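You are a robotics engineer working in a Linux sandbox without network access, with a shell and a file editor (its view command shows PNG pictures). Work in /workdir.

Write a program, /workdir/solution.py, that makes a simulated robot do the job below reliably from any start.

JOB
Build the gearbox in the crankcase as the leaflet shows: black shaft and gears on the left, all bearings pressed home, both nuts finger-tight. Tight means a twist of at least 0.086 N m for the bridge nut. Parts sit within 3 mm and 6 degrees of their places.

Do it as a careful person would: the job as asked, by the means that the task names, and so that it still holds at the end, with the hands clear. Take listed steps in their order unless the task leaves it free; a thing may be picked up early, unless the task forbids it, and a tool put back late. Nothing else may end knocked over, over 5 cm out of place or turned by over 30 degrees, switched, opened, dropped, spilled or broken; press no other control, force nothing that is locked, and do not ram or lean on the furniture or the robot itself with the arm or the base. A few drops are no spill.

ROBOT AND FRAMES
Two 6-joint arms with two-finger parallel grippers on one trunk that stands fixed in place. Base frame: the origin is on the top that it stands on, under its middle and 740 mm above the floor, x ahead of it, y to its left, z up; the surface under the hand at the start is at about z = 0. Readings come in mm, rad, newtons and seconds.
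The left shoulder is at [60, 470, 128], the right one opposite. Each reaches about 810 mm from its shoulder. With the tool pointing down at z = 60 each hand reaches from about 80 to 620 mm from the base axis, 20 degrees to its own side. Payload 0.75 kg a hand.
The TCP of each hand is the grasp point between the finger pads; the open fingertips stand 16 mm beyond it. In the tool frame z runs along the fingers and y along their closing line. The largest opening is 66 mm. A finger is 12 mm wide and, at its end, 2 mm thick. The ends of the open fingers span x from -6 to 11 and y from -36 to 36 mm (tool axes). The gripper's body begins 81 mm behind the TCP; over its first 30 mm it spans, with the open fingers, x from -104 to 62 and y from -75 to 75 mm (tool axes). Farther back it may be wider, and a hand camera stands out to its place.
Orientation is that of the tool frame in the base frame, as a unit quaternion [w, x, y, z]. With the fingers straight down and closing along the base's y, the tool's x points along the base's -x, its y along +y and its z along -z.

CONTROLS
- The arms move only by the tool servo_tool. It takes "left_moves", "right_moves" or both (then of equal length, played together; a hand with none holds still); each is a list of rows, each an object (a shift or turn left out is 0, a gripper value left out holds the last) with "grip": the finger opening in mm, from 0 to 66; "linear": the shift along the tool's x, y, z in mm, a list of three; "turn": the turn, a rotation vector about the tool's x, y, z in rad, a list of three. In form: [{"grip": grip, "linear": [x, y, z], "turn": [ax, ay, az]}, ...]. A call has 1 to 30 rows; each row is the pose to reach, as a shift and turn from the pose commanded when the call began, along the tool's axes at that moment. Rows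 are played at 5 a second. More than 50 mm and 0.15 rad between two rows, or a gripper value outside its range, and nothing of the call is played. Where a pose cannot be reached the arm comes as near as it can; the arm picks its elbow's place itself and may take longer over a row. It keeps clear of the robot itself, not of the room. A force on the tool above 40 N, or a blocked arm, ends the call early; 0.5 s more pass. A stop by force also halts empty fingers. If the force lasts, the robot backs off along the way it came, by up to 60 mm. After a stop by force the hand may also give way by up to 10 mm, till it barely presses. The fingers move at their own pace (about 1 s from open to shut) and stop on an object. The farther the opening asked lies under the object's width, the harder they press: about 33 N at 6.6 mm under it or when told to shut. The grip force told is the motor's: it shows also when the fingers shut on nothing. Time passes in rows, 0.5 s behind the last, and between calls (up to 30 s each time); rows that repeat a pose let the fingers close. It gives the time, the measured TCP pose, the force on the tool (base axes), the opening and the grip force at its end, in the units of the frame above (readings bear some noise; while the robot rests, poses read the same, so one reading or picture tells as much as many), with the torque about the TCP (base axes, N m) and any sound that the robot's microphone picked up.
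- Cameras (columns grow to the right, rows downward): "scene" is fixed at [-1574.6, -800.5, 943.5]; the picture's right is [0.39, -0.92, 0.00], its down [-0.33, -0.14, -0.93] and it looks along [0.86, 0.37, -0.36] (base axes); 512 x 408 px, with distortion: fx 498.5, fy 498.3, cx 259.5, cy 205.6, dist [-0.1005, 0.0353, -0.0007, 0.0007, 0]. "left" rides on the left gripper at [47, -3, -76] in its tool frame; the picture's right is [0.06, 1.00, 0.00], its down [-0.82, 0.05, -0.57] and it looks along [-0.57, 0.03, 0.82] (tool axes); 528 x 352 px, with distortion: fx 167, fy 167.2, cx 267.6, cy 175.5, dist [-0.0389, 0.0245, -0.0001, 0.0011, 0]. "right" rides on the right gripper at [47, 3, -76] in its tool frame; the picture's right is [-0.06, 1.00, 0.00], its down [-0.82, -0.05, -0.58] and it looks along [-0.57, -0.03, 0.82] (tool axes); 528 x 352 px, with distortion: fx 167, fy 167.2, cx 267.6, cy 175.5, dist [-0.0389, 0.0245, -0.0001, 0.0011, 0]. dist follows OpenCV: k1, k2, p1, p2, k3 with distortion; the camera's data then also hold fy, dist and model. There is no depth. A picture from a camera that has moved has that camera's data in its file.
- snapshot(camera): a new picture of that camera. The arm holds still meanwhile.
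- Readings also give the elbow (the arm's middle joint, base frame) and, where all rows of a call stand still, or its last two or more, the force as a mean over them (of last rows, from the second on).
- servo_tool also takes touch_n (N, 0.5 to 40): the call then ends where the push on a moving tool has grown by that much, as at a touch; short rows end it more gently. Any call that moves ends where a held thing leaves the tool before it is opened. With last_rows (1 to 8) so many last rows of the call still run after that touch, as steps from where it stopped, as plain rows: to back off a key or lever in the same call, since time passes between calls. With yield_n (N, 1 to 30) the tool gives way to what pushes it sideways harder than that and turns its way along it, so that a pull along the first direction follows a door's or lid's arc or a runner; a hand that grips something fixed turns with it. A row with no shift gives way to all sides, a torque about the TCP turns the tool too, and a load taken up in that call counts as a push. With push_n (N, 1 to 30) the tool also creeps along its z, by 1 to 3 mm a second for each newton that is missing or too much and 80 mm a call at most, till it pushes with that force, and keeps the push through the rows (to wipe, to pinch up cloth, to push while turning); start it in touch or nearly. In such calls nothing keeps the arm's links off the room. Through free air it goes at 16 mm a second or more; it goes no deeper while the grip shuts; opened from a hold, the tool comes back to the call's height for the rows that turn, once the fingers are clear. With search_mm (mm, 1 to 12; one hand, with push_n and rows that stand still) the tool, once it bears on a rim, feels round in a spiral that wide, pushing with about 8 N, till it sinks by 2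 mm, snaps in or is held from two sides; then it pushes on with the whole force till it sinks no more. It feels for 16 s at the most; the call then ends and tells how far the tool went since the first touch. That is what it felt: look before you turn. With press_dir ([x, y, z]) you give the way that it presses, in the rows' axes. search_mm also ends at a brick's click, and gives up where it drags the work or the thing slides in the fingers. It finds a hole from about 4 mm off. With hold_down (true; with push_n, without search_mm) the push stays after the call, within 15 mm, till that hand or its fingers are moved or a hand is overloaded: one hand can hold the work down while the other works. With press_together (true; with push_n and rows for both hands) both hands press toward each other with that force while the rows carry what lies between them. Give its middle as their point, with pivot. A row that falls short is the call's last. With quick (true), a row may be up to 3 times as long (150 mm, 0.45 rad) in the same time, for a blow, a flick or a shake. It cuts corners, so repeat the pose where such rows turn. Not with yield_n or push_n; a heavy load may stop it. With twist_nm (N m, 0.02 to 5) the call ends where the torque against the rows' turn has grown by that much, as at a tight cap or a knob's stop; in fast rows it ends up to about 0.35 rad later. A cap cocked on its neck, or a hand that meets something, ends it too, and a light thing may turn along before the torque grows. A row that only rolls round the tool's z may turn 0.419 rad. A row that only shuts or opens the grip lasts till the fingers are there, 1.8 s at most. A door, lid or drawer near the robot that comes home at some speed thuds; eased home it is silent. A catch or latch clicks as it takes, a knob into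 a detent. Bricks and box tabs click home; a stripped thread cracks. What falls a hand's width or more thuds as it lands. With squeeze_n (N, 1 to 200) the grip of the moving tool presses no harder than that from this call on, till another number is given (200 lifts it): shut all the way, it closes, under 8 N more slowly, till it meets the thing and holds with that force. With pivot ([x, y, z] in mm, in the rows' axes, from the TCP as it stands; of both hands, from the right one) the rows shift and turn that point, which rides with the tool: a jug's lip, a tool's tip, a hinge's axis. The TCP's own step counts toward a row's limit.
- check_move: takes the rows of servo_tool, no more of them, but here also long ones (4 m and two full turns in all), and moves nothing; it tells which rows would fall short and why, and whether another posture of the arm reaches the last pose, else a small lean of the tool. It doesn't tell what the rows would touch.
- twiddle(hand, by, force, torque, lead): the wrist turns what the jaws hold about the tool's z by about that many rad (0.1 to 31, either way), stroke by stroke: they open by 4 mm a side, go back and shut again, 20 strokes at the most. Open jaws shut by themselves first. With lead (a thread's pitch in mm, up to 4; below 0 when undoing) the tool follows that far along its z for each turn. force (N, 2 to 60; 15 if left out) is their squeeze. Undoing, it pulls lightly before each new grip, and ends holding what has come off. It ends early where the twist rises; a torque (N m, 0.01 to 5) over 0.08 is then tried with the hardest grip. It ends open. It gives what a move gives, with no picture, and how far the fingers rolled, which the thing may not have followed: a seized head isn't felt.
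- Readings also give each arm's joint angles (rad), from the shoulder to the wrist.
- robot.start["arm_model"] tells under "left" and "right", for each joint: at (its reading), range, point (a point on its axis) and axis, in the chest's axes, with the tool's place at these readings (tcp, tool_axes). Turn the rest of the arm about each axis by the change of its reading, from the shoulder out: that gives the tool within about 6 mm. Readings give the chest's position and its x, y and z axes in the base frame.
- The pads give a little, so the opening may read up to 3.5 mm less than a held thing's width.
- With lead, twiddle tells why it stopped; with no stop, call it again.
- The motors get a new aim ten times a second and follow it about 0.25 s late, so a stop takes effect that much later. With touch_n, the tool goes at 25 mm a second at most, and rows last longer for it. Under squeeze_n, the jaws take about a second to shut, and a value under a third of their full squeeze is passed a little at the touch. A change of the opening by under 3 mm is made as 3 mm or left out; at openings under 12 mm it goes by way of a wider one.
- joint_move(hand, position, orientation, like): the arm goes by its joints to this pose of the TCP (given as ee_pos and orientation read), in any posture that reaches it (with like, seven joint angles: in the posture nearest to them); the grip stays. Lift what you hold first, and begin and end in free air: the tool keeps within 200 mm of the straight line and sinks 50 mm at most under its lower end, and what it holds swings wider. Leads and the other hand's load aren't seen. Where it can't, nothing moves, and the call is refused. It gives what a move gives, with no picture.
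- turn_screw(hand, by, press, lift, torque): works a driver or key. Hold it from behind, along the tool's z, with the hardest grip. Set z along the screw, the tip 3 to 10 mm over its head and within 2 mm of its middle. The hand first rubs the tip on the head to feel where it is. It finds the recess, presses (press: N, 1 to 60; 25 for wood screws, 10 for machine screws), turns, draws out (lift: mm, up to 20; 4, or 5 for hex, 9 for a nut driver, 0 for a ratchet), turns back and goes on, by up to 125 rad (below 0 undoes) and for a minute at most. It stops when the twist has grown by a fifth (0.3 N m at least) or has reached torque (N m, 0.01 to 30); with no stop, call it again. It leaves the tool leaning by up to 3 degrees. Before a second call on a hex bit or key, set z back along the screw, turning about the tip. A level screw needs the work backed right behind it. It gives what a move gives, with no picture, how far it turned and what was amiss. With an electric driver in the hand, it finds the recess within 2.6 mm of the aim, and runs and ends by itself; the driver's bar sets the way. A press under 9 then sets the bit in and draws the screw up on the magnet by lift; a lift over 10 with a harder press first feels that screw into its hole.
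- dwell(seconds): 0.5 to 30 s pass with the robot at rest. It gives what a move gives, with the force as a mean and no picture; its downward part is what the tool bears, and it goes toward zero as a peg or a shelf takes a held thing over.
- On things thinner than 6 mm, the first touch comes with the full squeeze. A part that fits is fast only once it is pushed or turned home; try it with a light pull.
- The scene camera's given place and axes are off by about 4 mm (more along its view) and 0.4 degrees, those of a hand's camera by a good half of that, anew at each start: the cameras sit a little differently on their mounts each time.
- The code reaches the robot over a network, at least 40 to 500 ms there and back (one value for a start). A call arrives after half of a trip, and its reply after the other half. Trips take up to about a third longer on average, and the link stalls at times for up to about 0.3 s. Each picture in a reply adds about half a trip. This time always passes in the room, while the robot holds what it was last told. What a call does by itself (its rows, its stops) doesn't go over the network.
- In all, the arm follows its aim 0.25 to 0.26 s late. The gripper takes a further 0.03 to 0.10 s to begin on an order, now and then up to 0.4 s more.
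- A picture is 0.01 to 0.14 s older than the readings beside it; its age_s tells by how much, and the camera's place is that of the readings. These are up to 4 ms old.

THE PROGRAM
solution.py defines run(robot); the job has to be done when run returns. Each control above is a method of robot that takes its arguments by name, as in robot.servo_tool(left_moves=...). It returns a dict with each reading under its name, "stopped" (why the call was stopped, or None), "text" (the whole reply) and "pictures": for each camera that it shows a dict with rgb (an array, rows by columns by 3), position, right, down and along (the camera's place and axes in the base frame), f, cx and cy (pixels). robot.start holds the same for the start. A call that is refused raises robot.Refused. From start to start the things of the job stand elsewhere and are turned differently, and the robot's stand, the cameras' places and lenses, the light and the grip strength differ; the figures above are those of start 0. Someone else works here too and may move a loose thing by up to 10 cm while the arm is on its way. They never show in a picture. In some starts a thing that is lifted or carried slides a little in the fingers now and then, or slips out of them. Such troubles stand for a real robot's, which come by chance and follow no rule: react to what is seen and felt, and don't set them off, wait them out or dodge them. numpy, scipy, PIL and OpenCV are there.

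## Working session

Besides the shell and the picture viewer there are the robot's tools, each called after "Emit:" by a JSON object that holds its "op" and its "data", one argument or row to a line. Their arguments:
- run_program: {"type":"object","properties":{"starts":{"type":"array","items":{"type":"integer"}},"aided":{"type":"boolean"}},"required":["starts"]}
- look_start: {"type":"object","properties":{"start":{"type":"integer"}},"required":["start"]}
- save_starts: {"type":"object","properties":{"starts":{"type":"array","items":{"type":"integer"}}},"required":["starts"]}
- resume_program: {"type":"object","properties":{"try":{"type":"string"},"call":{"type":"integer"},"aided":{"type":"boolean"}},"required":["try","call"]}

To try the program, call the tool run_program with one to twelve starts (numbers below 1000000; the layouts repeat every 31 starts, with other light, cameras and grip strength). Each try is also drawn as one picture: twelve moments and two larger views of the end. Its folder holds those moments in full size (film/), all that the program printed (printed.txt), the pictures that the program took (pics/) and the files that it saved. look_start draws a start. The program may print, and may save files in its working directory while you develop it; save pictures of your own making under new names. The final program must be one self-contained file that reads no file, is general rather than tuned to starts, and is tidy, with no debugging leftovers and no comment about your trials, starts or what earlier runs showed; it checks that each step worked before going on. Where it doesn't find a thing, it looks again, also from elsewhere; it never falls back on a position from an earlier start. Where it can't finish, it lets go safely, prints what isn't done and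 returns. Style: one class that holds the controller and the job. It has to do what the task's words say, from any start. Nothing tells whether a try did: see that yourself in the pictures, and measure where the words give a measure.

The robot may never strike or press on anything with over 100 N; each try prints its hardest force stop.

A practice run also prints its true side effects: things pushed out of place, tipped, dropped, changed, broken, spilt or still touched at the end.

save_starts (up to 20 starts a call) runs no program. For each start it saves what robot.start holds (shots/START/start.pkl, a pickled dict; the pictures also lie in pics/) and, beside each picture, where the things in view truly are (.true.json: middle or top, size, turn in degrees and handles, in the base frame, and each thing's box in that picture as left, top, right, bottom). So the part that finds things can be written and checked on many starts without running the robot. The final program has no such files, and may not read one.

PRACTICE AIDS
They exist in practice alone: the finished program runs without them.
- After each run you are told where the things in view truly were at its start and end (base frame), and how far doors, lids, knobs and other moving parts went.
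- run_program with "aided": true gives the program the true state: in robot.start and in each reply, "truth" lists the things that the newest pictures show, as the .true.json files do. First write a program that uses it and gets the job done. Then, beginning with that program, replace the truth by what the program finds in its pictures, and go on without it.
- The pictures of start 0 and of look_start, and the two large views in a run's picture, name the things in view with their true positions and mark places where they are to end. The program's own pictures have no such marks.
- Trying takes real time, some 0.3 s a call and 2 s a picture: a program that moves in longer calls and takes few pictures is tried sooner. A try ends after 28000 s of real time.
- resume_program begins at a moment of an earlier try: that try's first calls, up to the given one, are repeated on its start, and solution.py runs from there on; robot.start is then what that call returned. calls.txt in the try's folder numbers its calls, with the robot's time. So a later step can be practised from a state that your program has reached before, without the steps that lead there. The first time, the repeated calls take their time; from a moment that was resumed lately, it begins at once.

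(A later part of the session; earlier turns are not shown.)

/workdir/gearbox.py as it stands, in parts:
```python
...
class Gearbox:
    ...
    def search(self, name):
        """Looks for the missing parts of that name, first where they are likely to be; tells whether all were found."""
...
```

```bash
cd /workdir && for s in 0 7 9 11 12 13 15 16 17 19; do echo "== $s"; awk '/BEGIN fit (output|main)/{c=1} /BEGIN fit white/{c=0} c' runs/048_start$s/log.txt | grep -E "take|held|sink|FAIL" | sed -E 's/ t=[0-9]+ +/ /; s/\[\(\[//; s/tilt 0 yaw -?0 grip//' | cut -c1-120| head -14; done
```

```text
== 0
205 take left output shaft [380.4 289.7  56. ]  yaw -0.52 lean 0.45
218 held [ 0.3 -0.3 -0.1] [-0.3 -0.3  0.1] mid [ -0.7 -22.  106.4] 275.0, 28.0, 106.0], 1, -139.0)]
226 sink to 0.3 of 0.5 [-2.   6.9  1.8] [0.1 0.8]
232 take left main shaft [120.6  90.3  11.3] tilt 97 yaw 128 grip yaw 0.00 lean 1.00
236 FAILURE the main shaft is not where it was 115.0, 87.0, 11.0], 97, 41.0)]
242 take left main shaft [114.8  85.9  11.6] tilt 96 yaw 124 grip yaw 0.00 lean 0.90
254 held [0.9 0.2 1.2] [-0.2  0.9  0.4] mid [-1.1 23.4 98.3] 275.0, 73.0, 98.0], 2, -164.0)]
261 sink to 1.5 of 0.5 [1.9 1.  1.4] [ 1.5 -0. ]
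== 7
169 take left output shaft [412.8 316.4  56. ]  yaw -0.26 lean 0.15
181 held [-0.6  0.6 -0.1] [-0.1 -0.1  0. ] mid [  2.9 -18.8 109.9] 279.0, 131.0, 109.0], 1, -170.0)]
188 sink to 0.8 of 0.5 [ 1.  -1.9  1.9] [-0.2 -0.4]
194 take left main shaft [435.8 382.5  49. ]  yaw -0.26 lean 0.15
206 held [-1.2  0.3  0.1] [ 0.2  1.8 -0. ] mid [ 1.3 23.6 99.5] 277.0, 173.0, 99.0], 1, 174.0)]
211 sink to 8.0 of 0.5 [-0.4  0.5  7.9] [-0.2 -0.9]
213 held [-0.9  0.   0. ] [-0.   1.3  0. ] mid [ 0.4 20.5 94.6] 276.0, 171.0, 94.0], 0, 174.0)]
218 sink to 7.7 of 0.5 [-1.6  1.4  7. ] [-0.4 -0.8]
220 held [-0.7 -0.1  0.1] [-0.2  1.2  0. ] mid [-0.7 20.7 94.6] 275.0, 171.0, 94.0], 1, 173.0)]
225 sink to 8.4 of 0.5 [-1.4  2.2  9.6] [-0.8 -2.1]
227 held [-1.   0.1  0.1] [ 0.1  1.4 -0. ] mid [-0.6 20.5 92. ] 275.0, 171.0, 92.0], 1, 173.0)]
234 sink to 0.7 of 0.5 [-0.1  1.4  4.8] [1.  0.4]
== 9
192 take left output shaft [399.8 196.   56. ]  yaw -0.52 lean 0.45
204 held [ 0.5  0.2 -0.4] [ 0.1 -0.8 -0. ] mid [ -0.2 -20.3 110.2] 276.0, -21.0, 110.0], 1, -114.0)]
211 sink to 1.1 of 0.5 [ 0.3 -0.6  1.7] [ 0.1 -0.4]
218 take left main shaft [457.2 232.4  41.5]  yaw -0.26 lean 0.30
230 held [ 0.4  0.1 -0.3] [ 0.1 -0.8 -0. ] mid [ -0.8  22.  101.4] 275.0, 23.0, 101.0], 1, 79.0)]
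240 sink to 2.2 of 0.5 [ 0.5 -0.6  7.6] [-0.   0.4]
== 11
171 take left output shaft [392.7 105.4  56. ]  yaw -0.26 lean 0.60
184 held [0.6 0.2 0.4] [ 0.2 -1.3 -0.1] mid [ -2.4 -21.8 112.6] 273.0, -72.0, 112.0], 0, -136.0)]
189 sink to 8.1 of 0.5 [ 1.1 -2.7  7.4] [ 0.2 -1.6]
191 held [-1.  -0.2  0.8] [-0.2  1.7  0.1] mid [  0.2 -19.5  95. ] 276.0, -70.0, 95.0], 3, -136.0)]
201 sink to 0.7 of 0.5 [ 1.2 -3.5  1.7] [ 1.1 -0.2]
208 take left main shaft [392.6 175.4  49. ]  yaw -0.79 lean 0.60
220 held [ 0.1 -0.1 -0. ] [-0.1 -0.2  0. ] mid [  1.   21.6 102.9] 277.0, -28.0, 103.0], 1, -135.0)]
228 sink to 0.7 of 0.5 [ 1.4 -2.2  2. ] [ 1.8 -0.8]
== 12
157 take left output shaft [378.5 245.9  56. ]  yaw -1.57 lean 0.15
169 held [ 0.2  0.1 -0.2] [ 0.1 -0.5 -0. ] mid [  1.1 -20.4 108. ] 277.0, 79.0, 107.0], 1, -78.0)]
177 sink to 0.6 of 0.5 [-2.6  2.4  2.5] [ 0.4 -0.7]
183 take left main shaft [513.8 301.7  41.5]  yaw -0.52 lean 0.60
194 held [-0.4  0.1  0.3] [-0.   0.8  0. ] mid [  2.2  22.4 100.5] 278.0, 123.0, 101.0], 2, 159.0)]
201 sink to 0.7 of 0.5 [ 0.6 -2.7  1.3] [-0.2 -0.9]
== 13
213 take left output shaft [396.  289.5  56. ]  yaw -1.57 lean 0.00
226 held [ 0.2 -0.1  0.2] [-0.2  0.1  0. ] mid [  1.6 -22.1 112.4] 277.0, 129.0, 112.0], 1, -97.0)]
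233 sink to 0.2 of 0.5 [ 2.  -1.5  6.5] [0.5 0. ]
239 take left main shaft [404.1 359.   49. ]  yaw -0.26 lean 0.15
251 held [-0.8 -0.1  0. ] [-0.2  1.1  0. ] mid [  1.5  21.  104.4] 277.0, 171.0, 104.0], 1, -172.0)]
256 sink to 9.2 of 0.5 [-1.8  3.2 11.2] [ 0.8 -1. ]
258 held [-0.2  0.1 -0.1] [ 0.1  0.2 -0. ] mid [-0.8 19.7 91.9] 275.0, 170.0, 91.0], 1, -172.0)]
265 sink to 0.4 of 0.5 [-2.1  4.1  4.8] [0.4 0.6]
== 15
166 take left output shaft [378.8 234.5  56. ]  yaw -2.09 lean 0.15
179 held [-0.  -0.1 -0. ] [-0.2  0.   0. ] mid [ -1.  -18.4 110.1] 225.0, 82.0, 110.0], 1, -55.0)]
186 sink to 0.5 of 0.5 [ 2.1 -2.3  1.8] [ 0.8 -0.3]
192 take left main shaft [420.6 420.6  11.3] tilt 97 yaw -159 grip yaw 0.00 lean 1.00
203 held [ 2.3 -0.2 -0.9] [-0.3 -2.4  0.7] mid [ 1.9 21.9 99.7] 228.0, 122.0, 100.0], 0, -22.0)]
208 sink to 8.9 of 0.5 [1.2 0.9 7.1] [ 0.  -0.5]
210 held [ 0.1  0.  -0.2] [ 0.  -0.4 -0. ] mid [ 0.2 22.1 91.7] 227.0, 123.0, 92.0], 2, -22.0)]
215 sink to 8.7 of 0.5 [1.8 1.1 5.8] [-0.4 -0.2]
217 held [ 0.1  0.  -0.1] [ 0.  -0.1 -0. ] mid [-1.1 22.4 91. ] 225.0, 123.0, 91.0], 2, -22.0)]
223 sink to 8.8 of 0.5 [-0.7  3.2  7.3] [-0.3  0.4]
225 held [-0.1  0.   0.1] [ 0.   0.2 -0.1] mid [ 1.4 22.  90.9] 228.0, 122.0, 91.0], 3, -22.0)]
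233 sink to 1.7 of 0.5 [ 0.2 -1.9  3.3] [-0.8 -2.2]
== 16
166 take left output shaft [468.2  31.9  56. ]  yaw -0.79 lean 0.60
179 held [ 0.7  0.2 -0.4] [ 0. -1. -0.] mid [ -2.2 -20.4 111.3] 274.0, -70.0, 111.0], 1, -73.0)]
188 sink to 1.2 of 0.5 [ 0.  -4.2  2.2] [ 0.1 -1.1]
195 take left main shaft [404.7 176.8  41.5]  yaw -0.79 lean 0.60
207 held [-2.2  0.3  0.5] [ 0.6  3.7 -0.4] mid [  0.8  23.  101.6] 277.0, -27.0, 101.0], 1, -126.0)]
212 sink to 9.4 of 0.5 [-3.7  6.5  5.4] [-0.9 -1.3]
214 held [ 0.1 -0.1 -0.1] [-0.1 -0.2  0.1] mid [ 0.6 21.6 87.8] 276.0, -28.0, 87.0], 4, -125.0)]
221 sink to 8.5 of 0.5 [-0.9  3.1  6.6] [-0.4 -0.5]
223 held [ 0.1 -0.1 -0.1] [-0.1 -0.1  0.1] mid [ 0.1 22.4 89.5] 276.0, -27.0, 89.0], 2, -125.0)]
229 sink to 9.4 of 0.5 [0.8 0.3 7.4] [-0.4 -2.4]
231 held [ 0.1 -0.1 -0.1] [-0.1 -0.2  0.1] mid [ 0.  21.3 89.2] 276.0, -29.0, 89.0], 1, -125.0)]
240 sink to 0.9 of 0.5 [-1.6  0.7  2.4] [ 0.6 -0.1]
== 17
174 take left output shaft [402.8 129.   56. ]  yaw -0.79 lean 0.60
187 held [1.  0.2 0.1] [ 0.3 -0.6 -0.2] mid [ -0.2 -19.7 110.2] 275.0, -69.0, 110.0], 1, -105.0)]
194 sink to -0.2 of 0.5 [-1.7  4.4  0.7] [-0.3  0.4]
201 take left main shaft [245.7 161.8  41.5]  yaw -1.05 lean 0.60
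213 held [-0.4  0.3  0.2] [ 0.3  0.7 -0.2] mid [ 5.3 22.8 99.9] 281.0, -26.0, 100.0], 1, 160.0)]
219 sink to 7.0 of 0.5 [-1.4  2.8  6.6] [-0.5 -1.6]
221 held [-0.1  0.1 -0. ] [ 0.2  0.1 -0.1] mid [-1.1 20.5 88.6] 275.0, -28.0, 89.0], 0, 160.0)]
227 sink to 7.5 of 0.5 [0.7 1.3 6.2] [-0.1 -2.5]
229 held [ 0.1  0.  -0.1] [ 0.1 -0.2 -0. ] mid [ 1.5 18.7 92.3] 277.0, -30.0, 92.0], 1, 161.0)]
236 sink to 9.1 of 0.5 [0.2 0.3 6.9] [-0.  -1.5]
238 held [-0.3 -0.   0.1] [ 0.   0.5 -0. ] mid [ 0.6 21.6 87.2] 277.0, -27.0, 87.0], 2, 161.0)]
248 sink to 0.3 of 0.5 [ 1.  -0.8  4.9] [-0.1 -0.1]
== 19
239 take left output shaft [395.9 175.   56. ]  yaw -0.79 lean 0.60
253 held [0.  0.3 0.1] [ 0.3  0.1 -0.2] mid [ -1.3 -20.5 107. ] 274.0, -70.0, 106.0], 1, -109.0)]
261 sink to 0.9 of 0.5 [ 1.3 -2.3  1.8] [ 1.1 -0.2]
271 take left main shaft [560.7 158.6  41.5]  yaw -0.79 lean 0.75
284 held [-0.1 -0.1 -0. ] [-0.1  0.1  0.1] mid [ -0.8  19.9 104.5] 275.0, -30.0, 105.0], 2, -145.0)]
292 sink to 1.7 of 0.5 [-0.1 -0.6  2.5] [ 0.9 -0.5]
```

```bash
cd /workdir && echo 13; awk '/BEGIN fit red silver/{c=1} c' runs/048_start13/log.txt | cut -c1-200 | tail -22; echo 15; awk '/BEGIN fit spacer/{c=1} c' runs/048_start15/log.txt | grep -v look_at | cut -c1-200 | head -32
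```

```text
13
358 t=699 BEGIN fit red black gear 21
358 t=699 take left red black gear [182.7 379.6   6. ] tilt 0 yaw 0 grip yaw -0.26 lean 0.00
359 STOPPED servo_tool stopped in row 6 (left hand): the force on the tool passed its limit at 50 N (the readings are from after the stop); the commanded pose is now the measured one
359 t=702   travel FAILED left [185.6 378.8  55. ] [ 0.9 -2.2 -3.9]
359 t=702 FAILURE the way to the red black gear is blocked [([183.0, 379.0, 6.0], 0, -172.0)]
359 t=702 BEGIN fit red black gear 21
359 t=702 take left red black gear [182.7 379.6   6. ] tilt 0 yaw 0 grip yaw -0.26 lean 0.00
360 STOPPED servo_tool stopped in row 4 (left hand): the force on the tool passed its limit at 50 N (the readings are from after the stop); the commanded pose is now the measured one
360 t=703   travel FAILED left [185.6 378.8  55. ] [-0.8  0.8 -3.3]
360 t=703 FAILURE the way to the red black gear is blocked [([183.0, 379.0, 6.0], 0, -172.0)]
360 t=703 BEGIN fit red black gear 21
360 t=703 take left red black gear [182.7 379.6   6. ] tilt 0 yaw 0 grip yaw -0.26 lean 0.00
361 STOPPED servo_tool stopped in row 4 (left hand): the force on the tool passed its limit at 49 N (the readings are from after the stop); the commanded pose is now the measured one
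361 t=705   travel FAILED left [185.6 378.8  55. ] [-0.8  1.2 -1.9]
361 t=705 FAILURE the way to the red black gear is blocked [([183.0, 379.0, 6.0], 0, -172.0)]
361 t=705 BEGIN fit red black gear 21
361 t=705 take left red black gear [182.7 379.6   6. ] tilt 0 yaw 0 grip yaw -0.26 lean 0.00
362 STOPPED servo_tool stopped in row 4 (left hand): the force on the tool passed its limit at 50 N (the readings are from after the stop); the commanded pose is now the measured one
362 t=707   travel FAILED left [185.6 378.8  55. ] [-0.4  0.6 -2.5]
362 t=707 FAILURE the way to the red black gear is blocked [([183.0, 379.0, 6.0], 0, -172.0)]
364 t=711 END
364 STATE end t=711
15
441 t=710 BEGIN fit spacer -21
441 t=710 take left spacer [463.2 334.4   4. ] tilt 0 yaw 0 grip yaw 1.31 lean 0.00
449 t=724   width 22.5
452 t=731   held [1.5 0.1 1.8] [ 0.1 -0.4 -0. ] mid [ -1.1 -19.1 140.2] [([198.0, 538.0, 4.0], 0, 110.0), ([225.0, 80.0, 138.0], 1, 88.0)]
456 t=736   sink to 23.4 of 0.5 [ 1.4 -1.1 10.5] [0.8 0.4]
458 t=737   held [ 2.2 -1.5  9.6] [  1.1 -13.9  -0.4] mid [ -2.6 -17.6 110.5] [([198.0, 538.0, 4.0], 0, 110.0), ([225.0, 81.0, 101.0], 18, 51.0)]
461 t=740   sink to 16.4 of 0.5 [-2.7  3.7  6. ] [0.1 0.3]
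463 t=742   held [-3.2 -0.2  4.3] [ 0.5 -4.1  0.1] mid [ -0.2 -22.9 107.9] [([198.0, 538.0, 4.0], 0, 110.0), ([226.0, 76.0, 103.0], 16, 51.0)]
469 t=748   sink to 11.6 of 0.5 [-0.1 -8.   9.3] [-1.1  1.3]
471 t=749   held [-2.7 -0.2  0.9] [  0.2 -12.2   0. ] mid [ -0.9 -19.9 109.1] [([198.0, 538.0, 4.0], 0, 110.0), ([226.0, 80.0, 104.0], 17, 50.0)]
475 t=753   sink to 12.3 of 0.5 [ 2.3 -8.2  8.3] [0.9 0.8]
477 t=754   held [-6.   0.1  6.2] [-0.2 -2.9 -0.1] mid [  1.  -21.1 107. ] [([198.0, 538.0, 4.0], 0, 110.0), ([227.0, 78.0, 108.0], 16, 51.0)]
477 t=754 FAILURE the left arm is at the end of its reach [([198.0, 538.0, 4.0], 0, 110.0), ([227.0, 78.0, 108.0], 16, 51.0)]
477 t=754 put_down left spacer [300. 390.   4.] tilt 0 yaw 162
478 STOPPED servo_tool stopped in row 5 (left hand): the held thing left the tool; the commanded pose is now the measured one
478 t=759 BEGIN fit spacer -21
481 t=763   inspect None
484 t=767   inspect None
487 t=771   inspect None
490 t=775   inspect None
494 t=784   inspect None
608 t=1030 take left spacer [199.3 536.3   4. ] tilt 0 yaw 0 grip yaw 0.79 lean 0.00
616 t=1044   width 22.8
618 t=1049   held [ 0.3 -0.   0.1] [-0.  -0.5 -0. ] mid [ -1.4 -18.2 139. ] [([224.0, 82.0, 139.0], 1, -10.0), ([228.0, 84.0, 101.0], 16, 52.0)]
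620 t=1051   sink to 37.5 of 0.5 [ 1.2 -4.4 10.1] [ 1.9 -1.1]
622 t=1053   held [-0.  0. -0.] [-0.   0.5  0. ] mid [  0.5 -20.6 132.6] [([226.0, 80.0, 133.0], 3, -10.0), ([226.0, 80.0, 101.0], 15, 50.0)]
628 t=1059   sink to 8.7 of 0.5 [-0.3 -2.3  8.6] [ 0.2 -2.2]
630 t=1061   held NOT SEEN mid [  0.  -20.3 112.1] [([226.0, 80.0, 113.0], 3, -10.0), ([226.0, 79.0, 96.0], 0, 50.0)]
636 t=1067   sink to 8.9 of 0.5 [-0.6  0.9  9.4] [-0.5 -0.6]
638 t=1068   held [1.4 0.2 8.6] [-0.4 11.8  0. ] mid [ -0.8 -17.8 104.8] [([225.0, 80.0, 114.0], 2, -10.0), ([226.0, 79.0, 96.0], 0, 50.0)]
646 t=1077   sink to 2.0 of 0.5 [ 0.2 -0.3  5.6] [-0.  -0.6]
649 t=1081   inspect (array([ 0.6, -0.4, -0.4]), 'tilt 1')
```

```bash
cd /workdir && cat > lg.sh <<'E'
#!/bin/bash
# lg.sh RUN lo hi : compact log between call numbers
awk -v lo=$2 -v hi=$3 '$1+0>=lo && $1+0<=hi' runs/$1/log.txt | grep -vE "STATE|look_at" | sed -E 's/ t=[0-9]+ +/ /; s/\.0([],)])/\1/g; s/ +/ /g; s/\[ /[/g; s/ \]/]/g; s/; the commanded pose is now the measured one//; s/array//g' | cut -c1-${4:-170}
E
chmod +x lg.sh; ./lg.sh 048_start13 335 359; grep -A12 "^### 359 " runs/048_start13/texts.txt | cut -c1-330 | head -8; echo; grep -A3 -E "^### (181|182) " runs/048_start2/texts.txt | cut -c1-300; echo 9; grep -n "BEGIN fit sprocket" runs/048_start9/log.txt | head -1; grep -n "BEGIN fit nut" runs/048_start12/log.txt | head -5;  grep -E "FAILURE" runs/048_start{0,7}/log.txt | cut -c1-200
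```

```text
336 width 53.4
338 held [0.4 0. 0.2] [-0.1 0.1 0.] mid [0.8 -19.3 150.1] [([276, 131, 151], 1, 46)]
354 sink to 0.8 of 0.5 [0.6 -0.8 2.7] [0.4 0.]
355 held [-0. -0. 0.] [0. -0.3 -0.] mid [0.3 -21.2 61.8] [([276, 129, 62], 1, 46)]
358 inspect (([-0.5, -0.5, 0.8]), 'tilt 0')
358 OK fit red silver gear -21 cpu 5 [([276, 129, 62], 0, 46)]
358 BEGIN fit red black gear 21
358 take left red black gear [182.7 379.6 6.] tilt 0 yaw 0 grip yaw -0.26 lean 0.00
359 STOPPED servo_tool stopped in row 6 (left hand): the force on the tool passed its limit at 50 N (the readings are from after the stop)
359 travel FAILED left [185.6 378.8 55.] [0.9 -2.2 -3.9]
359 FAILURE the way to the red black gear is blocked [([183, 379, 6], 0, -172)]
359 BEGIN fit red black gear 21
359 take left red black gear [182.7 379.6 6.] tilt 0 yaw 0 grip yaw -0.26 lean 0.00
### 359 servo_tool {'left_moves': 11} 
 t: 701.5
left_ee_pos: [267.5, 208.5, 134.6]
left_orientation: [0.044, 0.408, 0.912, -0.017]
left_wrist_force: [0.9, -2.2, -3.9]
left_torque: [-0.2, -0.06, -0.1]
left_gripper_width: 46.2
left_grasp_force: 0.1

### 181 servo_tool {'left_moves': 4, 'squeeze_n': 200} 
 t: 364.3
left_ee_pos: [410.9, 331.9, 72.5]
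left_orientation: [0.063, 0.394, 0.917, -0.022]
--
### 182 servo_tool {'left_moves': 5} 
 t: 365.9
left_ee_pos: [409.2, 332.4, 106.9]
left_orientation: [0.061, 0.395, 0.917, -0.023]
9
266:759 t=1367 BEGIN fit sprocket -21
195:574 t=1084 BEGIN fit nut -82
203:598 t=1134 BEGIN fit nut -82
236:679 t=1318 BEGIN fit nut 82
244:703 t=1372 BEGIN fit nut 82
runs/048_start0/log.txt:117 t=311 FAILURE the large bearing slipped out of the fingers [([315.0, 194.0, 5.0], 0, -180.0), ([276.0, 29.0, 40.0], 20, -30.0)]
runs/048_start0/log.txt:123 t=319 FAILURE the large bearing has stuck on its way in [([276.0, 29.0, 40.0], 20, -30.0)]
runs/048_start0/log.txt:131 t=332 FAILURE the large bearing was missed [([276.0, 29.0, 36.0], 0, -23.0)]
runs/048_start0/log.txt:236 t=482 FAILURE the main shaft is not where it was [([115.0, 87.0, 11.0], 97, 41.0)]
runs/048_start0/log.txt:747 t=1317 FAILURE the nut does not tighten [([276.0, 132.0, 115.0], 0, -93.0)]
runs/048_start7/log.txt:111 t=264 FAILURE the large bearing has stuck on its way in [([308.0, 330.0, 5.0], 0, -32.0), ([276.0, 129.0, 39.0], 9, 157.0)]
runs/048_start7/log.txt:409 t=655 FAILURE the blue silver gear is not where it was [([100.0, -42.0, 6.0], 0, -156.0)]
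runs/048_start7/log.txt:516 t=807 FAILURE the spacer is not in its place [([276.0, 171.0, 95.0], 0, -81.0), ([276.0, 130.0, 95.0], 0, 1.0)]
```

View /workdir/runs/048_start13/film.png

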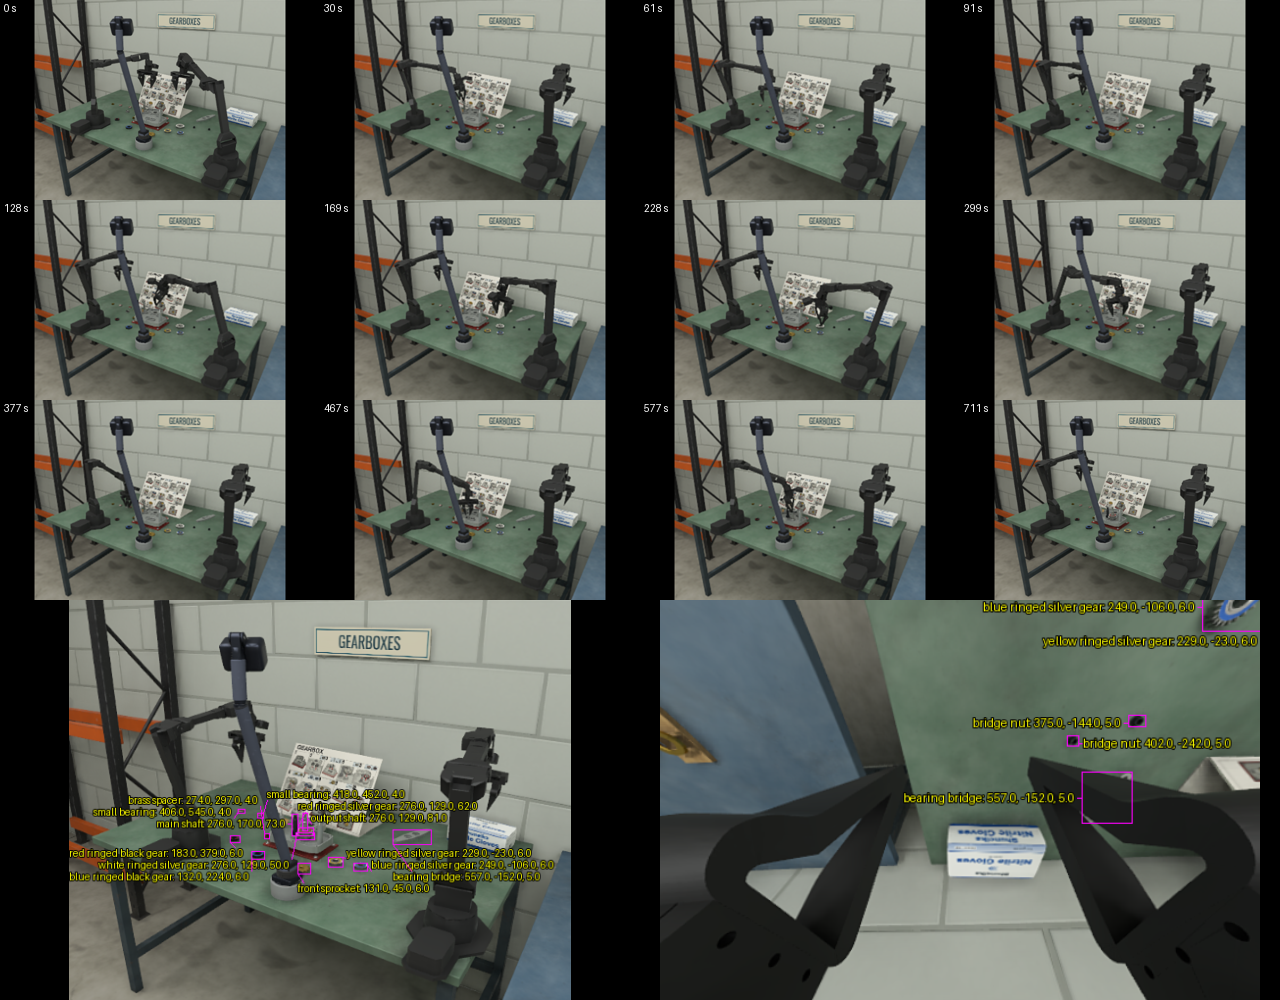

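```bash
cd /workdir && ./lg.sh 048_start9 759 880 150 | head -40; echo 12; ./lg.sh 048_start12 574 612 200;  ./lg.sh 048_start12 679 703 200; grep -n "BEGIN fit sprocket" runs/048_start12/log.txt
```

```text
759 inspect (([-0. , -0.1, 0.4]), 'tilt 0')
759 OK fit nut 82 cpu 3 [([276, 82, 115], 0, -162)]
759 BEGIN fit sprocket -21
759 take right sprocket [194.6 -448.2 6.] tilt 0 yaw 4 grip yaw 0.00 lean -0.35
767 width 58.2
767 put_down right sprocket [120. -210. 6.] tilt 0 yaw -103
769 held [1.7 0. 0.5] [-0.1 -14.2 -0.2] mid [-154.7 -216.6 38.7] [([120, -216, 38], 16, -131)]
771 sink to 2.3 of 1.1 [0.3 0.2 1.4] [0.3 0.8]
773 take right sprocket [120.3 -209.2 6.] tilt 0 yaw -103 grip yaw -2.62 lean 0.15
780 width 58.3
782 held [0.2 -0. -0.2] [-0. -0.9 0.1] mid [0.9 -19. 146.9] [([277, -21, 147], 1, -148)]
789 sink to 12.3 of 0.5 [1.9 3.4 13.4] [1. 1.2]
792 sink to 12.8 of 0.5 [0.6 1.5 10.4] [0.8 0.5]
796 sink to 12.0 of 0.5 [3.8 8. 7.5] [0.7 0.8]
801 sink to 12.3 of 0.5 [1.8 1.5 13.5] [1.2 0.8]
804 sink to 13.7 of 0.5 [1.8 7. 6.1] [-0.8 1.3]
808 sink to 12.2 of 0.5 [2.1 3. 15.1] [1.1 1.1]
813 sink to 12.1 of 0.5 [2.9 6.5 10.8] [0.9 0.6]
817 sink to 7.9 of 0.5 [1.8 -1. 13.8] [2.3 -1.3]
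819 sink to 8.2 of 0.5 [-0.6 -2.6 8.7] [0.5 -2.8]
821 sink to 7.2 of 0.5 [-5.1 -12.3 5.5] [2.3 -1.]
823 sink to 7.6 of 0.5 [1.2 0.5 7.1] [0.3 -0.5]
827 sink to 5.8 of 0.5 [0.4 -6.5 15.9] [2.1 -0.4]
830 sink to 3.5 of 0.5 [4.2 4.9 7.7] [-0.6 1.3]
832 held NOT SEEN mid [-7.9 -18.1 140.1] [([266, -22, 148], 35, 171)]
840 sink to 3.9 of 0.5 [-0.1 1.6 8.3] [0.2 0.2]
843 sink to 3.7 of 0.5 [2.8 5.4 6.1] [0.5 0.1]
846 sink to 3.6 of 0.5 [2.8 6.7 5.7] [-0.2 0.7]
850 sink to 1.2 of 0.5 [0.5 -0.8 6.7] [-0.5 0.7]
853 inspect None
856 inspect None
859 inspect None
862 inspect None
865 inspect None
869 inspect None
869 FAILURE the sprocket does not show in its place [([277, -26, 130], 36, -151)]
869 BEGIN fit sprocket -21
873 inspect None
876 inspect None
879 inspect None
12
574 inspect (([-0.2, -0.1, 1.]), 'tilt 1')
574 OK fit small bearing 21 cpu 1 [([276, 120, 108], 0, 170)]
574 BEGIN fit nut -82
574 take right nut [285.7 -242.1 5.] tilt 0 yaw 0 grip yaw 0.52 lean 0.10
582 width 11.2
582 put_down right nut [150. 0. 5.] tilt 0 yaw 101
584 held [-0.8 0. -0.5] [-0. -1.6 -0.] mid [-125. -97. 36.2] []
586 sink to 1.2 of -0.5 [0.1 -0.6 8.8] [1.5 -0.5]
588 take left nut [151.5 -0.5 5.] tilt 0 yaw 101 grip yaw -2.36 lean 0.00
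598 FAILURE the nut was missed []
598 BEGIN fit nut -82
603 take left nut [152.2 -0.7 5.] tilt 0 yaw -0 grip yaw -1.31 lean 0.00
611 width 11.2
679 inspect (([0.1, 0. , 1.1]), 'tilt 0')
679 OK fit nut -82 cpu 2 [([276, 18, 115], 0, -152)]
679 BEGIN fit nut 82
679 take right nut [368.2 -275.8 5.] tilt 0 yaw -0 grip yaw 1.57 lean -0.15
687 width 11.2
687 put_down right nut [150. -30. 5.] tilt 0 yaw 100
689 held [-1.5 -0. -1.] [-0. -1.6 -0.] mid [-118.3 -129.2 37.4] [([276, 18, 115], 0, -152)]
691 sink to 1.0 of -0.5 [0.3 -0.7 7.] [0.4 0.4]
693 take left nut [150.4 -29.6 5.] tilt 0 yaw 100 grip yaw -2.88 lean 0.00
703 FAILURE the nut was missed []
703 BEGIN fit nut 82
277:785 t=1558 BEGIN fit sprocket -21
285:803 t=1599 BEGIN fit sprocket -21
```

```bash
cd /workdir && ./lg.sh 048_start12 785 1368 135 | cut -c1-135 | awk 'NR<=34 || NR>140' | head -60; cat > tx.py <<'E'
import re,sys
t=open(f'/workdir/runs/{sys.argv[1]}/texts.txt').read().split('### ')[1:]
for b in t:
    n=int(b.split()[0])
    if int(sys.argv[2])<=n<=int(sys.argv[3]):
        h=b.split('\n')[0]; side='right' if 'right' in h else 'left'
        if 'snapshot' in h: continue
        g=lambda k:(re.search(side+'_'+k+r': (.*)',b) or [0,''])[1]
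        extra=[l[:110] for l in b.split('\n')[1:] if l.strip() and not re.match(r'\s*(left_|right_|t:|chest)',l)]
        print(n,h[h.index('{'):].replace("'",'').replace('_moves','').strip(),g('ee_pos'),'F',g('wrist_force'),'w',g('gripper_width'),g('grasp_force'),*extra)
E
python3 tx.py 048_start12 592 598; python3 tx.py 048_start2 180 183;  python3 tx.py 048_start15 453 457
```

```text
785 inspect (([-0. , -0.1, 0.4]), 'tilt 0')
785 OK fit nut 82 cpu 2 [([276, 18, 115], 0, -152)]
785 BEGIN fit sprocket -21
785 take right sprocket [369.3 -356.4 6.] tilt 0 yaw -12 grip yaw 0.52 lean 0.10
793 width 58.2
793 put_down right sprocket [150. -30. 6.] tilt 0 yaw 100
795 held [-0. 0. -0.3] [-0. -1.3 -0.] mid [-123. -130.6 36.3] [([153, -32, 36], 2, 93)]
797 sink to 0.5 of -0.5 [0. 0.5 11.1] [0.5 0.3]
799 take left sprocket [150.6 -29.6 6.] tilt 0 yaw 100 grip yaw 2.09 lean 0.15
803 FAILURE the sprocket is not where it was [([152, -30, 6], 0, 93)]
803 BEGIN fit sprocket -21
809 take left sprocket [149.3 -30.1 6.] tilt 0 yaw 9 grip yaw -2.62 lean 0.15
818 width 58.5
820 held [0. -0. -0.2] [0. -1.2 -0.1] mid [1. -18. 155.3] [([276, 83, 156], 1, 144)]
827 sink to 12.4 of 0.5 [0.8 0. 16.1] [1. -0.7]
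831 sink to 12.3 of 0.5 [0.7 -0.3 16.3] [0.8 -0.7]
835 sink to 12.1 of 0.5 [3.4 -0.6 17.3] [1.2 -1.]
838 sink to 14.6 of 0.5 [0.9 -1.8 6.2] [-0.2 -2.2]
843 sink to 11.9 of 0.5 [1.2 -0.6 15.4] [1.1 -0.8]
847 sink to 10.9 of 0.5 [2.4 -3.5 9.5] [1. -0.7]
850 sink to 11.7 of 0.5 [1.3 0.3 17.6] [1. -0.8]
855 sink to 10.5 of 0.5 [2.7 -3.1 11.1] [1. -0.4]
858 sink to 11.6 of 0.5 [-0.9 2.9 16.3] [1. -0.9]
862 sink to 10.2 of 0.5 [2.9 -3.2 8.8] [0.8 -0.7]
865 sink to 11.5 of 0.5 [1.1 0.3 14.3] [0.8 -1.]
868 sink to 10.9 of 0.5 [3.6 -4.5 9.3] [0.7 -0.3]
871 sink to 10.5 of 0.5 [1.6 -2.8 15.4] [0.6 -1.6]
873 held [1.6 -0.1 -2.6] [-0.2 -14.6 1.3] mid [-1.5 -19.9 144.7] [([275, 81, 144], 14, 111)]
879 sink to 12.9 of 0.5 [0.5 -2.1 9.5] [1. -0.]
882 sink to 12.9 of 0.5 [2.5 -3.3 8.7] [0.9 -0.1]
885 sink to 14.1 of 0.5 [4.8 -6.5 6.9] [-0.2 -0.6]
890 sink to 12.6 of 0.5 [3. -5.1 12.2] [0.8 0.]
894 sink to 14.0 of 0.5 [3.9 -7.2 6.8] [0.6 -0.4]
898 sink to 11.8 of 0.5 [0.9 -2. 15.9] [1.1 -0.4]
1312 sink to 9.1 of 0.5 [2.9 -8.7 12.5] [-0.1 0.1]
1315 sink to 8.3 of 0.5 [3.4 -10. 12.5] [-0.5 -0.4]
1317 sink to 8.2 of 0.5 [4.1 -11.2 7.6] [-0.4 -0.2]
1320 sink to 8.7 of 0.5 [2.2 -6. 16.7] [0. -0.2]
1323 sink to 7.6 of 0.5 [3.9 -10.8 6.5] [-0.8 0.3]
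1326 sink to 9.1 of 0.5 [-2.9 5. 6.4] [0.8 0.1]
1331 sink to 8.2 of 0.5 [-2.1 4.6 -0.2] [-0.2 -0.]
1334 sink to 8.3 of 0.5 [3.8 -9.3 15.1] [-0.3 -0.3]
1336 sink to 7.5 of 0.5 [2.3 -9.5 5.9] [-0.5 -0.2]
1339 sink to 7.9 of 0.5 [-0.8 0.5 8.9] [-0.2 -0.6]
1343 sink to 7.6 of 0.5 [-4.4 9.6 -0.3] [-0.4 0.3]
1346 sink to 10.2 of 0.5 [6.7 -10.9 13.5] [1. -0.5]
1350 sink to 8.1 of 0.5 [0.9 -8.9 7.] [-1. -0.5]
1352 held [0.3 -0.1 0.1] [0. -0.7 -0.1] mid [-1.4 -23. 143.2] [([276, 78, 149], 17, 113)]
1359 sink to 12.8 of 0.5 [3.4 -10.1 11.3] [-0.3 -0.2]
1362 sink to 12.7 of 0.5 [1.3 -3.6 8.9] [0.2 0.2]
1365 sink to 13.3 of 0.5 [1.6 -6.3 6.2] [-1.3 0.1]
1368 END
592 {left: 3} [159.1, -0.4, 30.0] F [0.3, -2.4, 2.6] w 25.7 0.1 left joints allow a turn about the tool's z of: [3.84, -2.094]
593 {left: 2} [158.2, -0.2, 24.1] F [-0.3, -1.5, 1.8] w 25.7 0.0 left joints allow a turn about the tool's z of: [3.84, -2.094]
594 {left: 2} [157.9, 0.7, 15.5] F [0.5, -0.8, 3.1] w 25.7 0.0 left joints allow a turn about the tool's z of: [3.84, -2.094]
595 {left: 2} [158.0, 0.6, 14.6] F [-1.5, 7.1, 0.1] w 25.7 0.1 left joints allow a turn about the tool's z of: [3.84, -2.094]
596 {left: 4, squeeze_n: 200} [158.6, -0.5, 14.4] F [-2.0, 4.8, 0.0] w 15.6 28.9 left joints allow a turn about the tool's z of: [3.84, -2.094]
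597 {left: 3} [158.5, -0.7, 14.4] F [-1.1, 4.9, 0.4] w 25.7 0.0 left joints allow a turn about the tool's z of: [3.84, -2.094]
598 {left: 5} [159.7, -0.0, 45.5] F [0.0, 1.8, -3.5] w 25.7 0.3 left joints allow a turn about the tool's z of: [3.84, -2.094]
180 {left: 3} [411.7, 331.7, 73.3] F [1.0, -0.5, 3.7] w 28.8 0.1 left joints allow a turn about the tool's z of: [2.443, -3.491]
181 {left: 4, squeeze_n: 200} [410.9, 331.9, 72.5] F [-1.8, 0.9, 1.6] w 16.1 29.4 left joints allow a turn about the tool's z of: [2.443, -3.491]
182 {left: 5} [409.2, 332.4, 106.9] F [-0.4, 0.6, -0.3] w 10.8 28.3 left joints allow a turn about the tool's z of: [2.443, -3.491]
183 {left: 12} [277.2, 133.3, 121.4] F [-3.2, 5.6, -1.9] w 10.6 28.5 left joints allow a turn about the tool's z of: [2.618, -3.316]
453 {left: 2} [229.6, 76.2, 154.5] F [-1.8, 6.2, -1.8] w 22.5 33.0 left joints allow a turn about the tool's z of: [2.967, -3.142]
454 {left: 3} [228.6, 75.6, 144.2] F [0.0, -1.1, 3.1] w 22.4 33.1 left joints allow a turn about the tool's z of: [2.967, -3.142]
455 {left: 2} [229.1, 75.3, 141.8] F [-0.6, 0.8, 1.9] w 22.4 33.1 left joints allow a turn about the tool's z of: [2.967, -3.142]
456 {left: 3} [230.2, 75.6, 132.0] F [1.4, -1.1, 10.5] w 10.8 33.4 left joints allow a turn about the tool's z of: [2.967, -3.142]
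457 {left: 4} [229.6, 77.0, 133.7] F [-0.6, 1.8, -10.2] w 10.8 32.9 left joints allow a turn about the tool's z of: [2.967, -3.142]
```

```bash
cd /workdir && ./lg.sh 048_start0 700 775 140 | grep -E "roll|inspect|FAIL|OK" | cut -c1-150 | head -34; python3 tx.py 048_start0 740 747 | sed 's/left joints allow.*//; s/right joints allow.*//'; ./lg.sh 048_start7 495 524 140
```

```text
706 roll 5.00 got 4.99 {'twist_nm': 0.065} w 13.0 F [-0.2 -1. 1.9] tq [-0.07, 0.06, 0.03] [-0.6 82.4 136.4] [([276, 132, 122], 0, -14)]
708 roll -5.00 got -5.00 {} w 25.9 F [0.9 -0.1 1.6] tq [0.08, 0.11, 0.05] [-1.3 82.8 135.8] [([276, 132, 122], 0, -14)]
711 roll 5.00 got 4.99 {'twist_nm': 0.065} w 11.2 F [-2.7 3.6 0.] tq [0.06, -0.04, 0.03] [-0.3 82.2 136.7] [([276, 132, 121], 0, 69)]
713 roll -5.00 got -5.00 {} w 25.2 F [-0.3 1.1 -0.6] tq [-0.06, -0.04, -0.06] [-0.1 81.6 137.3] [([276, 132, 121], 0, 69)]
716 roll 5.00 got 4.99 {'twist_nm': 0.065} w 11.5 F [0.2 -0.8 -0.1] tq [-0.11, -0.12, 0.01] [-1.7 82.6 134.7] [([276, 132, 120], 0, 128)]
718 roll -5.00 got -5.00 {} w 25.6 F [1.5 -1.1 0.7] tq [-0.04, -0.01, 0] [-2.4 82.7 133.6] [([276, 132, 120], 0, 128)]
721 roll 5.00 got 4.99 {'twist_nm': 0.065} w 11.5 F [-1.5 2.3 0.4] tq [0.09, 0, 0.05] [-1.6 82.6 133.7] [([276, 132, 118], 0, -171)]
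723 roll -5.01 got -5.00 {} w 25.6 F [0.5 -2.4 0.6] tq [0.09, 0.1, 0.02] [-1.2 80.6 135.4] [([276, 132, 118], 0, -171)]
726 roll 5.00 got 4.99 {'twist_nm': 0.065} w 11.2 F [2.4 -2.5 -0.1] tq [-0.05, -0.11, -0.01] [0.7 81.8 134.6] [([276, 132, 117], 0, -110)]
728 roll -5.00 got -5.00 {} w 25.2 F [0.5 -1.4 -0.8] tq [-0.06, -0.03, 0.02] [-2.2 82.2 134.9] [([276, 132, 117], 0, -110)]
731 roll 5.00 got 5.00 {'twist_nm': 0.065} w 11.2 F [3.6 -5.4 0.5] tq [0.07, -0.01, 0.02] [-0.3 82.2 133.6] [([276, 132, 116], 0, -50)]
733 roll -5.00 got -4.99 {} w 25.2 F [0.9 0. -1.2] tq [-0.11, -0.07, -0.06] [-1.9 83.6 133.1] [([276, 132, 116], 0, -50)]
736 roll 5.00 got 4.99 {'twist_nm': 0.065} w 11.2 F [4.6 -5.3 -0.1] tq [0.02, 0.16, 0.03] [-0.7 82.2 130.5] [([276, 132, 115], 0, 10)]
738 roll -5.00 got -5.00 {} w 25.2 F [-1. 1. -1.1] tq [0.07, 0.01, 0.01] [-1.4 83.8 130.5] [([276, 132, 115], 0, 10)]
741 roll 5.00 got 1.77 {'twist_nm': 0.065} w 10.1 F [-4.9 5.4 4.] tq [0.13, 0.01, -0.06] [-6.2 84. 129.6] [([276, 132, 115], 0, -95)]
743 roll -1.77 got -1.76 {} w 25.9 F [0.5 -0.4 -0.5] tq [-0.01, -0.01, -0.02] [-1.3 82.7 129.3] [([276, 132, 115], 0, -95)]
747 FAILURE the nut does not tighten [([276, 132, 115], 0, -93)]
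750 inspect (([-0.1, -0. , 0.6]), 'tilt 0')
753 inspect (([-0.1, -0.1, 0.8]), 'tilt 0')
762 roll 5.00 got 0.64 {'twist_nm': 0.065} w 11.9 F [-0.8 0.6 -0.8] tq [-0.1, -0.02, 0.01] [0.4 83.4 130.1] [([276, 132, 115], 0, -95)]
764 roll -0.63 got -0.64 {} w 25.9 F [1.8 -2.3 -0.2] tq [0.08, 0.07, 0] [0.8 83. 130.2] [([276, 132, 115], 0, -95)]
767 roll 2.50 got 0.55 {'twist_nm': 0.13} w 11.2 F [0.2 1.6 -0.3] tq [-0.11, -0.09, -0.17] [0.3 83.5 129.7] [([276, 132, 115], 0, -98)]
769 roll -0.56 got -0.57 {} w 25.2 F [-1.3 2.4 -1.4] tq [-0.12, 0.01, -0.01] [0.3 83.9 129.9] [([276, 132, 115], 0, -98)]
772 roll 2.50 got 0.64 {'twist_nm': 0.13} w 11.2 F [-1.3 0.8 0.1] tq [-0.09, -0.13, -0.13] [0.6 83.7 129.9] [([276, 132, 115], 0, -100)]
740 {left: 4, squeeze_n: 20} [276.1, 123.7, 127.2] F [2.3, -3.5, 0.8] w 11.2 18.4 
741 {left: 14, twist_nm: 0.065} [270.8, 127.0, 126.9] F [-4.9, 5.4, 4.0] w 10.1 17.3 
742 {left: 3} [272.8, 125.2, 126.9] F [-0.4, 1.1, 0.3] w 25.9 0.0 
743 {left: 6} [275.6, 125.6, 126.8] F [0.5, -0.4, -0.5] w 25.9 0.0 
744 {left: 2} [277.2, 123.1, 127.1] F [-1.2, 2.4, -0.8] w 25.9 0.1 
745 {left: 4, squeeze_n: 200} [273.1, 115.9, 128.8] F [-1.2, -3.5, -4.0] w 0.0 25.5 
746 {left: 3} [279.8, 121.4, 129.5] F [1.8, -0.3, 0.6] w 24.8 0.1 
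747 {left: 5} [281.2, 122.2, 153.3] F [0.1, 0.3, -3.0] w 24.8 0.0 
495 held [-0. 0. -0.2] [-0. -1. -0.] mid [1.4 22.7 132.1] [([277, 173, 132], 0, -80), ([276, 130, 95], 0, 1)]
503 sink to 0.5 of 0.5 [-0.2 -0.7 2.9] [0.2 -0.1]
506 inspect (([0.7, 0.1, 2.5]), 'tilt 0')
514 push left 15 snapped False at 15
516 inspect (([0.1, -0.2, 7.1]), 'tilt 1')
516 FAILURE the spacer is not in its place [([276, 171, 95], 0, -81), ([276, 130, 95], 0, 1)]
516 BEGIN fit spacer 21
519 inspect (([0. , -0. , 0.9]), 'tilt 0')
522 inspect (([0. , -0. , 0.4]), 'tilt 0')
522 OK fit spacer 21 cpu 0 [([276, 171, 95], 0, -81), ([276, 130, 95], 0, 1)]
522 BEGIN fit bridge 0
522 take right bridge [223. -358.5 5.] tilt 0 yaw 4 grip yaw 0.00 lean -0.15
```

```bash
cd /workdir && for s in 0 2 4 7 9 11 12 13 15 16 17 19; do echo "== $s"; awk '/BEGIN fit large/{c=1} /BEGIN fit output/{c=0} c' runs/048_start$s/log.txt | grep -E "sink|FAIL|inspect|push|take" | sed -E 's/ t=[0-9]+ +/ /; s/array//; s/tilt 0 yaw -?0 grip//; s/take (l|r)[a-z]* large bearing \[[^]]*\]/\1/; s/ +/ /g; s/\[\(.*//; s/^[0-9]+ //; s/inspect \(\(/I/; s/sink to/S/; s/FAILURE the large bearing/FAIL/; s/push (left|right) 35 snapped/P/' | cut -c1-60| tr '\n' '|' | cut -c1-620; echo; done
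```

```text
== 0
l yaw -2.09 lean 0.00|FAIL slipped out of the fingers |I[ 0.8, -2.1, 2.1]), 'tilt 18')|I[ 0.3, -1.1, 3.3]), 'tilt 8')|FAIL has stuck on its way in |l tilt 8 yaw 91 grip yaw -2.62 lean 0.00|FAIL was missed |I[ 0. , -0.6, -0.7]), 'tilt 2')|I[-0.4, 0.1, 0.1]), 'tilt 3')|P True at 15|I[-0.2, -0.5, 0.2]), 'tilt 1')|l yaw 1.57 lean 0.00|S 4.3 of 2.8 [-0.9 3.3 9.8] [0.8 0.3]|S 5.8 of 4.5 [ 1.5 -1.3 7.4] [0.5 0.7]|S 6.0 of 3.9 [-1.2 1.9 7.2] [0.1 0.3]|S 4.6 of 4.2 [ 1.6 -2.3 2. ] [1. 1.]|I[-0.1, -0.5, 1.1]), 'tilt 1')|P True at 15|I[-0.1, -0.5, 0.1]), 'tilt 1')|

== 2
l yaw -0.52 lean 0.00|S 4.3 of 4.0 [ 0.9 -0.3 7.8] [0.7 0. ]|I[-0.3, -0.3, 1.3]), 'tilt 1')|P True at 20|I[-0.4, -0.3, -0.4]), 'tilt 1')|l yaw 1.05 lean 0.00|S 4.1 of 3.2 [ 0.8 -0.9 5.4] [ 1.1 -0.8]|I[-1. , -1.2, 3.6]), 'tilt 9')|FAIL has stuck on its way in |l tilt 9 yaw 89 grip yaw -2.36 lean 0.00|S 2.6 of 2.5 [ 1.2 -0.5 2.9] [0.9 0. ]|I[-0.4, -0.4, 0.9]), 'tilt 1')|P True at 15|I[-0.4, -0.6, -0.6]), 'tilt 1')|

== 4
l yaw -1.05 lean 0.00|S 7.8 of 2.1 [ 0.5 -1.8 10.5] [1.5 0. ]|S 2.2 of 2.2 [-0.2 -1.6 2.5] [-0.3 -0.7]|I[-0.2, -0.4, 1.2]), 'tilt 0')|P True at 15|I[-0.3, -0.4, -0.2]), 'tilt 1')|l yaw 1.57 lean 0.00|S 3.4 of 3.0 [-1.4 2.4 9. ] [-0. -0.6]|I[-0.2, -0.7, 1.1]), 'tilt 0')|P True at 10|I[-0.2, -0.4, 0.2]), 'tilt 1')|

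== 7
l yaw 0.79 lean 0.00|S 4.0 of 3.1 [-0.2 0.8 9.2] [ 0.4 -1.2]|I[-0.9, -1.1, 3.9]), 'tilt 9')|FAIL has stuck on its way in |l tilt 9 yaw 89 grip yaw -2.62 lean 0.00|S 2.9 of 1.9 [ 0.6 -2. 6.2] [ 0.7 -1.1]|I[-0.6, -1. , 2.4]), 'tilt 6')|P True at 10|I[-0.2, -0. , 0.1]), 'tilt 1')|l yaw 0.52 lean 0.00|S 3.6 of 3.5 [ 1.6 -1.2 6. ] [ 0.5 -0.6]|I[-0.3, -0.6, 1. ]), 'tilt 1')|P True at 15|I[-0.3, -0.5, -0. ]), 'tilt 1')|

== 9
l yaw 0.00 lean 0.00|S 6.0 of 3.4 [ 0.3 -2.2 6.9] [ 0.4 -0.7]|S 4.7 of 3.7 [ 5.1 -10.4 3.4] [ 0.7 -0.8]|I[-0.9, -1.2, 4. ]), 'tilt 9')|FAIL has stuck on its way in |r tilt 9 yaw 90 grip yaw 0.52 lean 0.00|S 2.7 of 2.3 [1.8 1.5 2.8] [1. 0.4]|I[0.2, 0. , 1.3]), 'tilt 1')|P True at 15|I[ 0.3, -0.5, -0.2]), 'tilt 0')|l yaw -1.31 lean 0.20|FAIL slipped out of the fingers |l yaw -1.31 lean 0.20|S 6.0 of 5.0 [ 0.7 -1.7 1.9] [ 0.4 -1.3]|I[-0.4, -0.9, 1.2]), 'tilt 0')|P True at 20|I[-0.2, -0.5, -0. ]), 'tilt 0')|

== 11
l yaw -0.79 lean 0.10|S -0.2 of -0.5 [0.7 1.6 8.8] [ 0.7 -0.1]|r tilt 0 yaw -101 grip yaw -2.88 lean 0.00|S 5.9 of 4.1 [0. 1.1 2.2] [0.6 0.4]|S 4.8 of 4.2 [0.6 0.9 2.4] [0.3 0.9]|I[0.3, 0.1, 1.5]), 'tilt 1')|P True at 15|I[ 0.2, -0.5, -0.1]), 'tilt 0')|l yaw -1.05 lean 0.20|S 5.4 of 4.9 [ 1.3 -2.6 10.4] [ 1.1 -0.1]|I[-0.4, -0.7, 1.3]), 'tilt 0')|P True at 15|I[ 0.2, -0.4, -0.1]), 'tilt 0')|

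== 12
l tilt 1 yaw 0 grip yaw -0.26 lean 0.00|S 4.9 of 3.5 [ 1.7 -1.7 2.9] [ 0.7 -0.8]|S 4.8 of 3.6 [ 0.5 -2.5 2.6] [ 1. -0.4]|I[-0. , -0.2, 1.6]), 'tilt 1')|P True at 15|I[-0.3, -0.3, 0. ]), 'tilt 1')|l yaw -1.83 lean 0.00|S 4.6 of 3.3 [0.6 0.1 8.6] [ 0.5 -0.5]|I[-0.2, -0.7, 0.9]), 'tilt 0')|P True at 10|I[-0.4, -0.6, -0.3]), 'tilt 0')|

== 13
l yaw -0.26 lean 0.00|S 3.6 of 3.0 [ 1.5 -1.6 12.2] [0.2 0.5]|I[-0.1, -0.4, 1.3]), 'tilt 0')|P True at 15|I[-0.3, -0.3, -0. ]), 'tilt 1')|l yaw -1.31 lean 0.30|S -0.1 of -0.5 [0. 0.1 1.3] [-0.4 0.1]|l tilt 0 yaw 168 grip yaw -2.88 lean 0.00|S 3.8 of 3.5 [ 0.2 2.4 12. ] [-0.1 0.2]|I[ 0.2, -0. , 2.7]), 'tilt 5')|P True at 15|I[ 0.3, -0.4, -0.1]), 'tilt 1')|

== 15
l yaw -1.05 lean 0.00|S 4.8 of 3.7 [ 0.5 -0.9 1.5] [ 0.3 -0.3]|I[-0. , -0.2, 1.2]), 'tilt 0')|P True at 20|I[-0.2, -0.4, -0.2]), 'tilt 0')|l yaw -1.57 lean 0.00|S 4.4 of 3.7 [-1.7 3.5 3.2] [ 1.3 -0.8]|I[-0.4, -0.3, 1. ]), 'tilt 0')|P True at 10|I[-0.5, -0.6, -0.5]), 'tilt 0')|

== 16
r yaw 2.62 lean 0.00|S 3.0 of 2.7 [1.8 0.8 2.4] [1.2 0.1]|I[-0.2, -0.4, 1.5]), 'tilt 1')|P True at 15|I[ 0.2, -0.6, 0.1]), 'tilt 1')|l yaw -0.52 lean 0.10|S 6.3 of 4.7 [-0.1 -2.3 4.4] [ 0.1 -0.6]|S 6.1 of 4.6 [-0.8 5.7 3. ] [-0.1 -1.2]|S 5.5 of 4.6 [ 4.8 -10.1 -0.1] [-0.7 -1.1]|I[-0.3, -0.4, 1.1]), 'tilt 0')|P True at 15|I[ 0.2, -0.5, -0.1]), 'tilt 1')|

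== 17
l yaw 0.00 lean 0.10|S 0.3 of -0.5 [-0.3 0.5 7. ] [0.2 0.3]|r tilt 0 yaw -100 grip yaw 2.36 lean 0.00|S 3.1 of 3.6 [2.3 2.5 2.1] [0.3 0.1]|I[ 0.2, -0.2, 1.3]), 'tilt 0')|P True at 15|I[ 0.3, -0.5, -0.1]), 'tilt 0')|l yaw 0.79 lean 0.00|S 4.2 of 2.7 [ 0.6 -0.1 2.2] [-0. -0.1]|S 3.3 of 3.0 [ 1.9 -3.3 7. ] [ 0.2 -0.1]|I[-0.1, -0.6, 1.2]), 'tilt 1')|P True at 15|I[ 0.2, -0.5, -0.4]), 'tilt 1')|

== 19
l yaw -0.52 lean 0.10|S 0.2 of -0.5 [-0.2 0. 6.5] [ 0.7 -0.2]|r tilt 0 yaw -102 grip yaw -3.14 lean 0.00|S 2.8 of 3.4 [ 0.5 -0.4 6.6] [0.3 0.5]|I[ 0.2, -0.4, 1.2]), 'tilt 2')|P True at 20|I[0.4, 0.1, 0.4]), 'tilt 2')|l yaw -2.09 lean 0.10|S 4.4 of 3.8 [ 3.8 -7.3 9.5] [ 1.5 -0.4]|I[-0.6, -0.4, 1. ]), 'tilt 0')|P True at 15|I[ 0.3, -0.4, -0.3]), 'tilt 1')|
```

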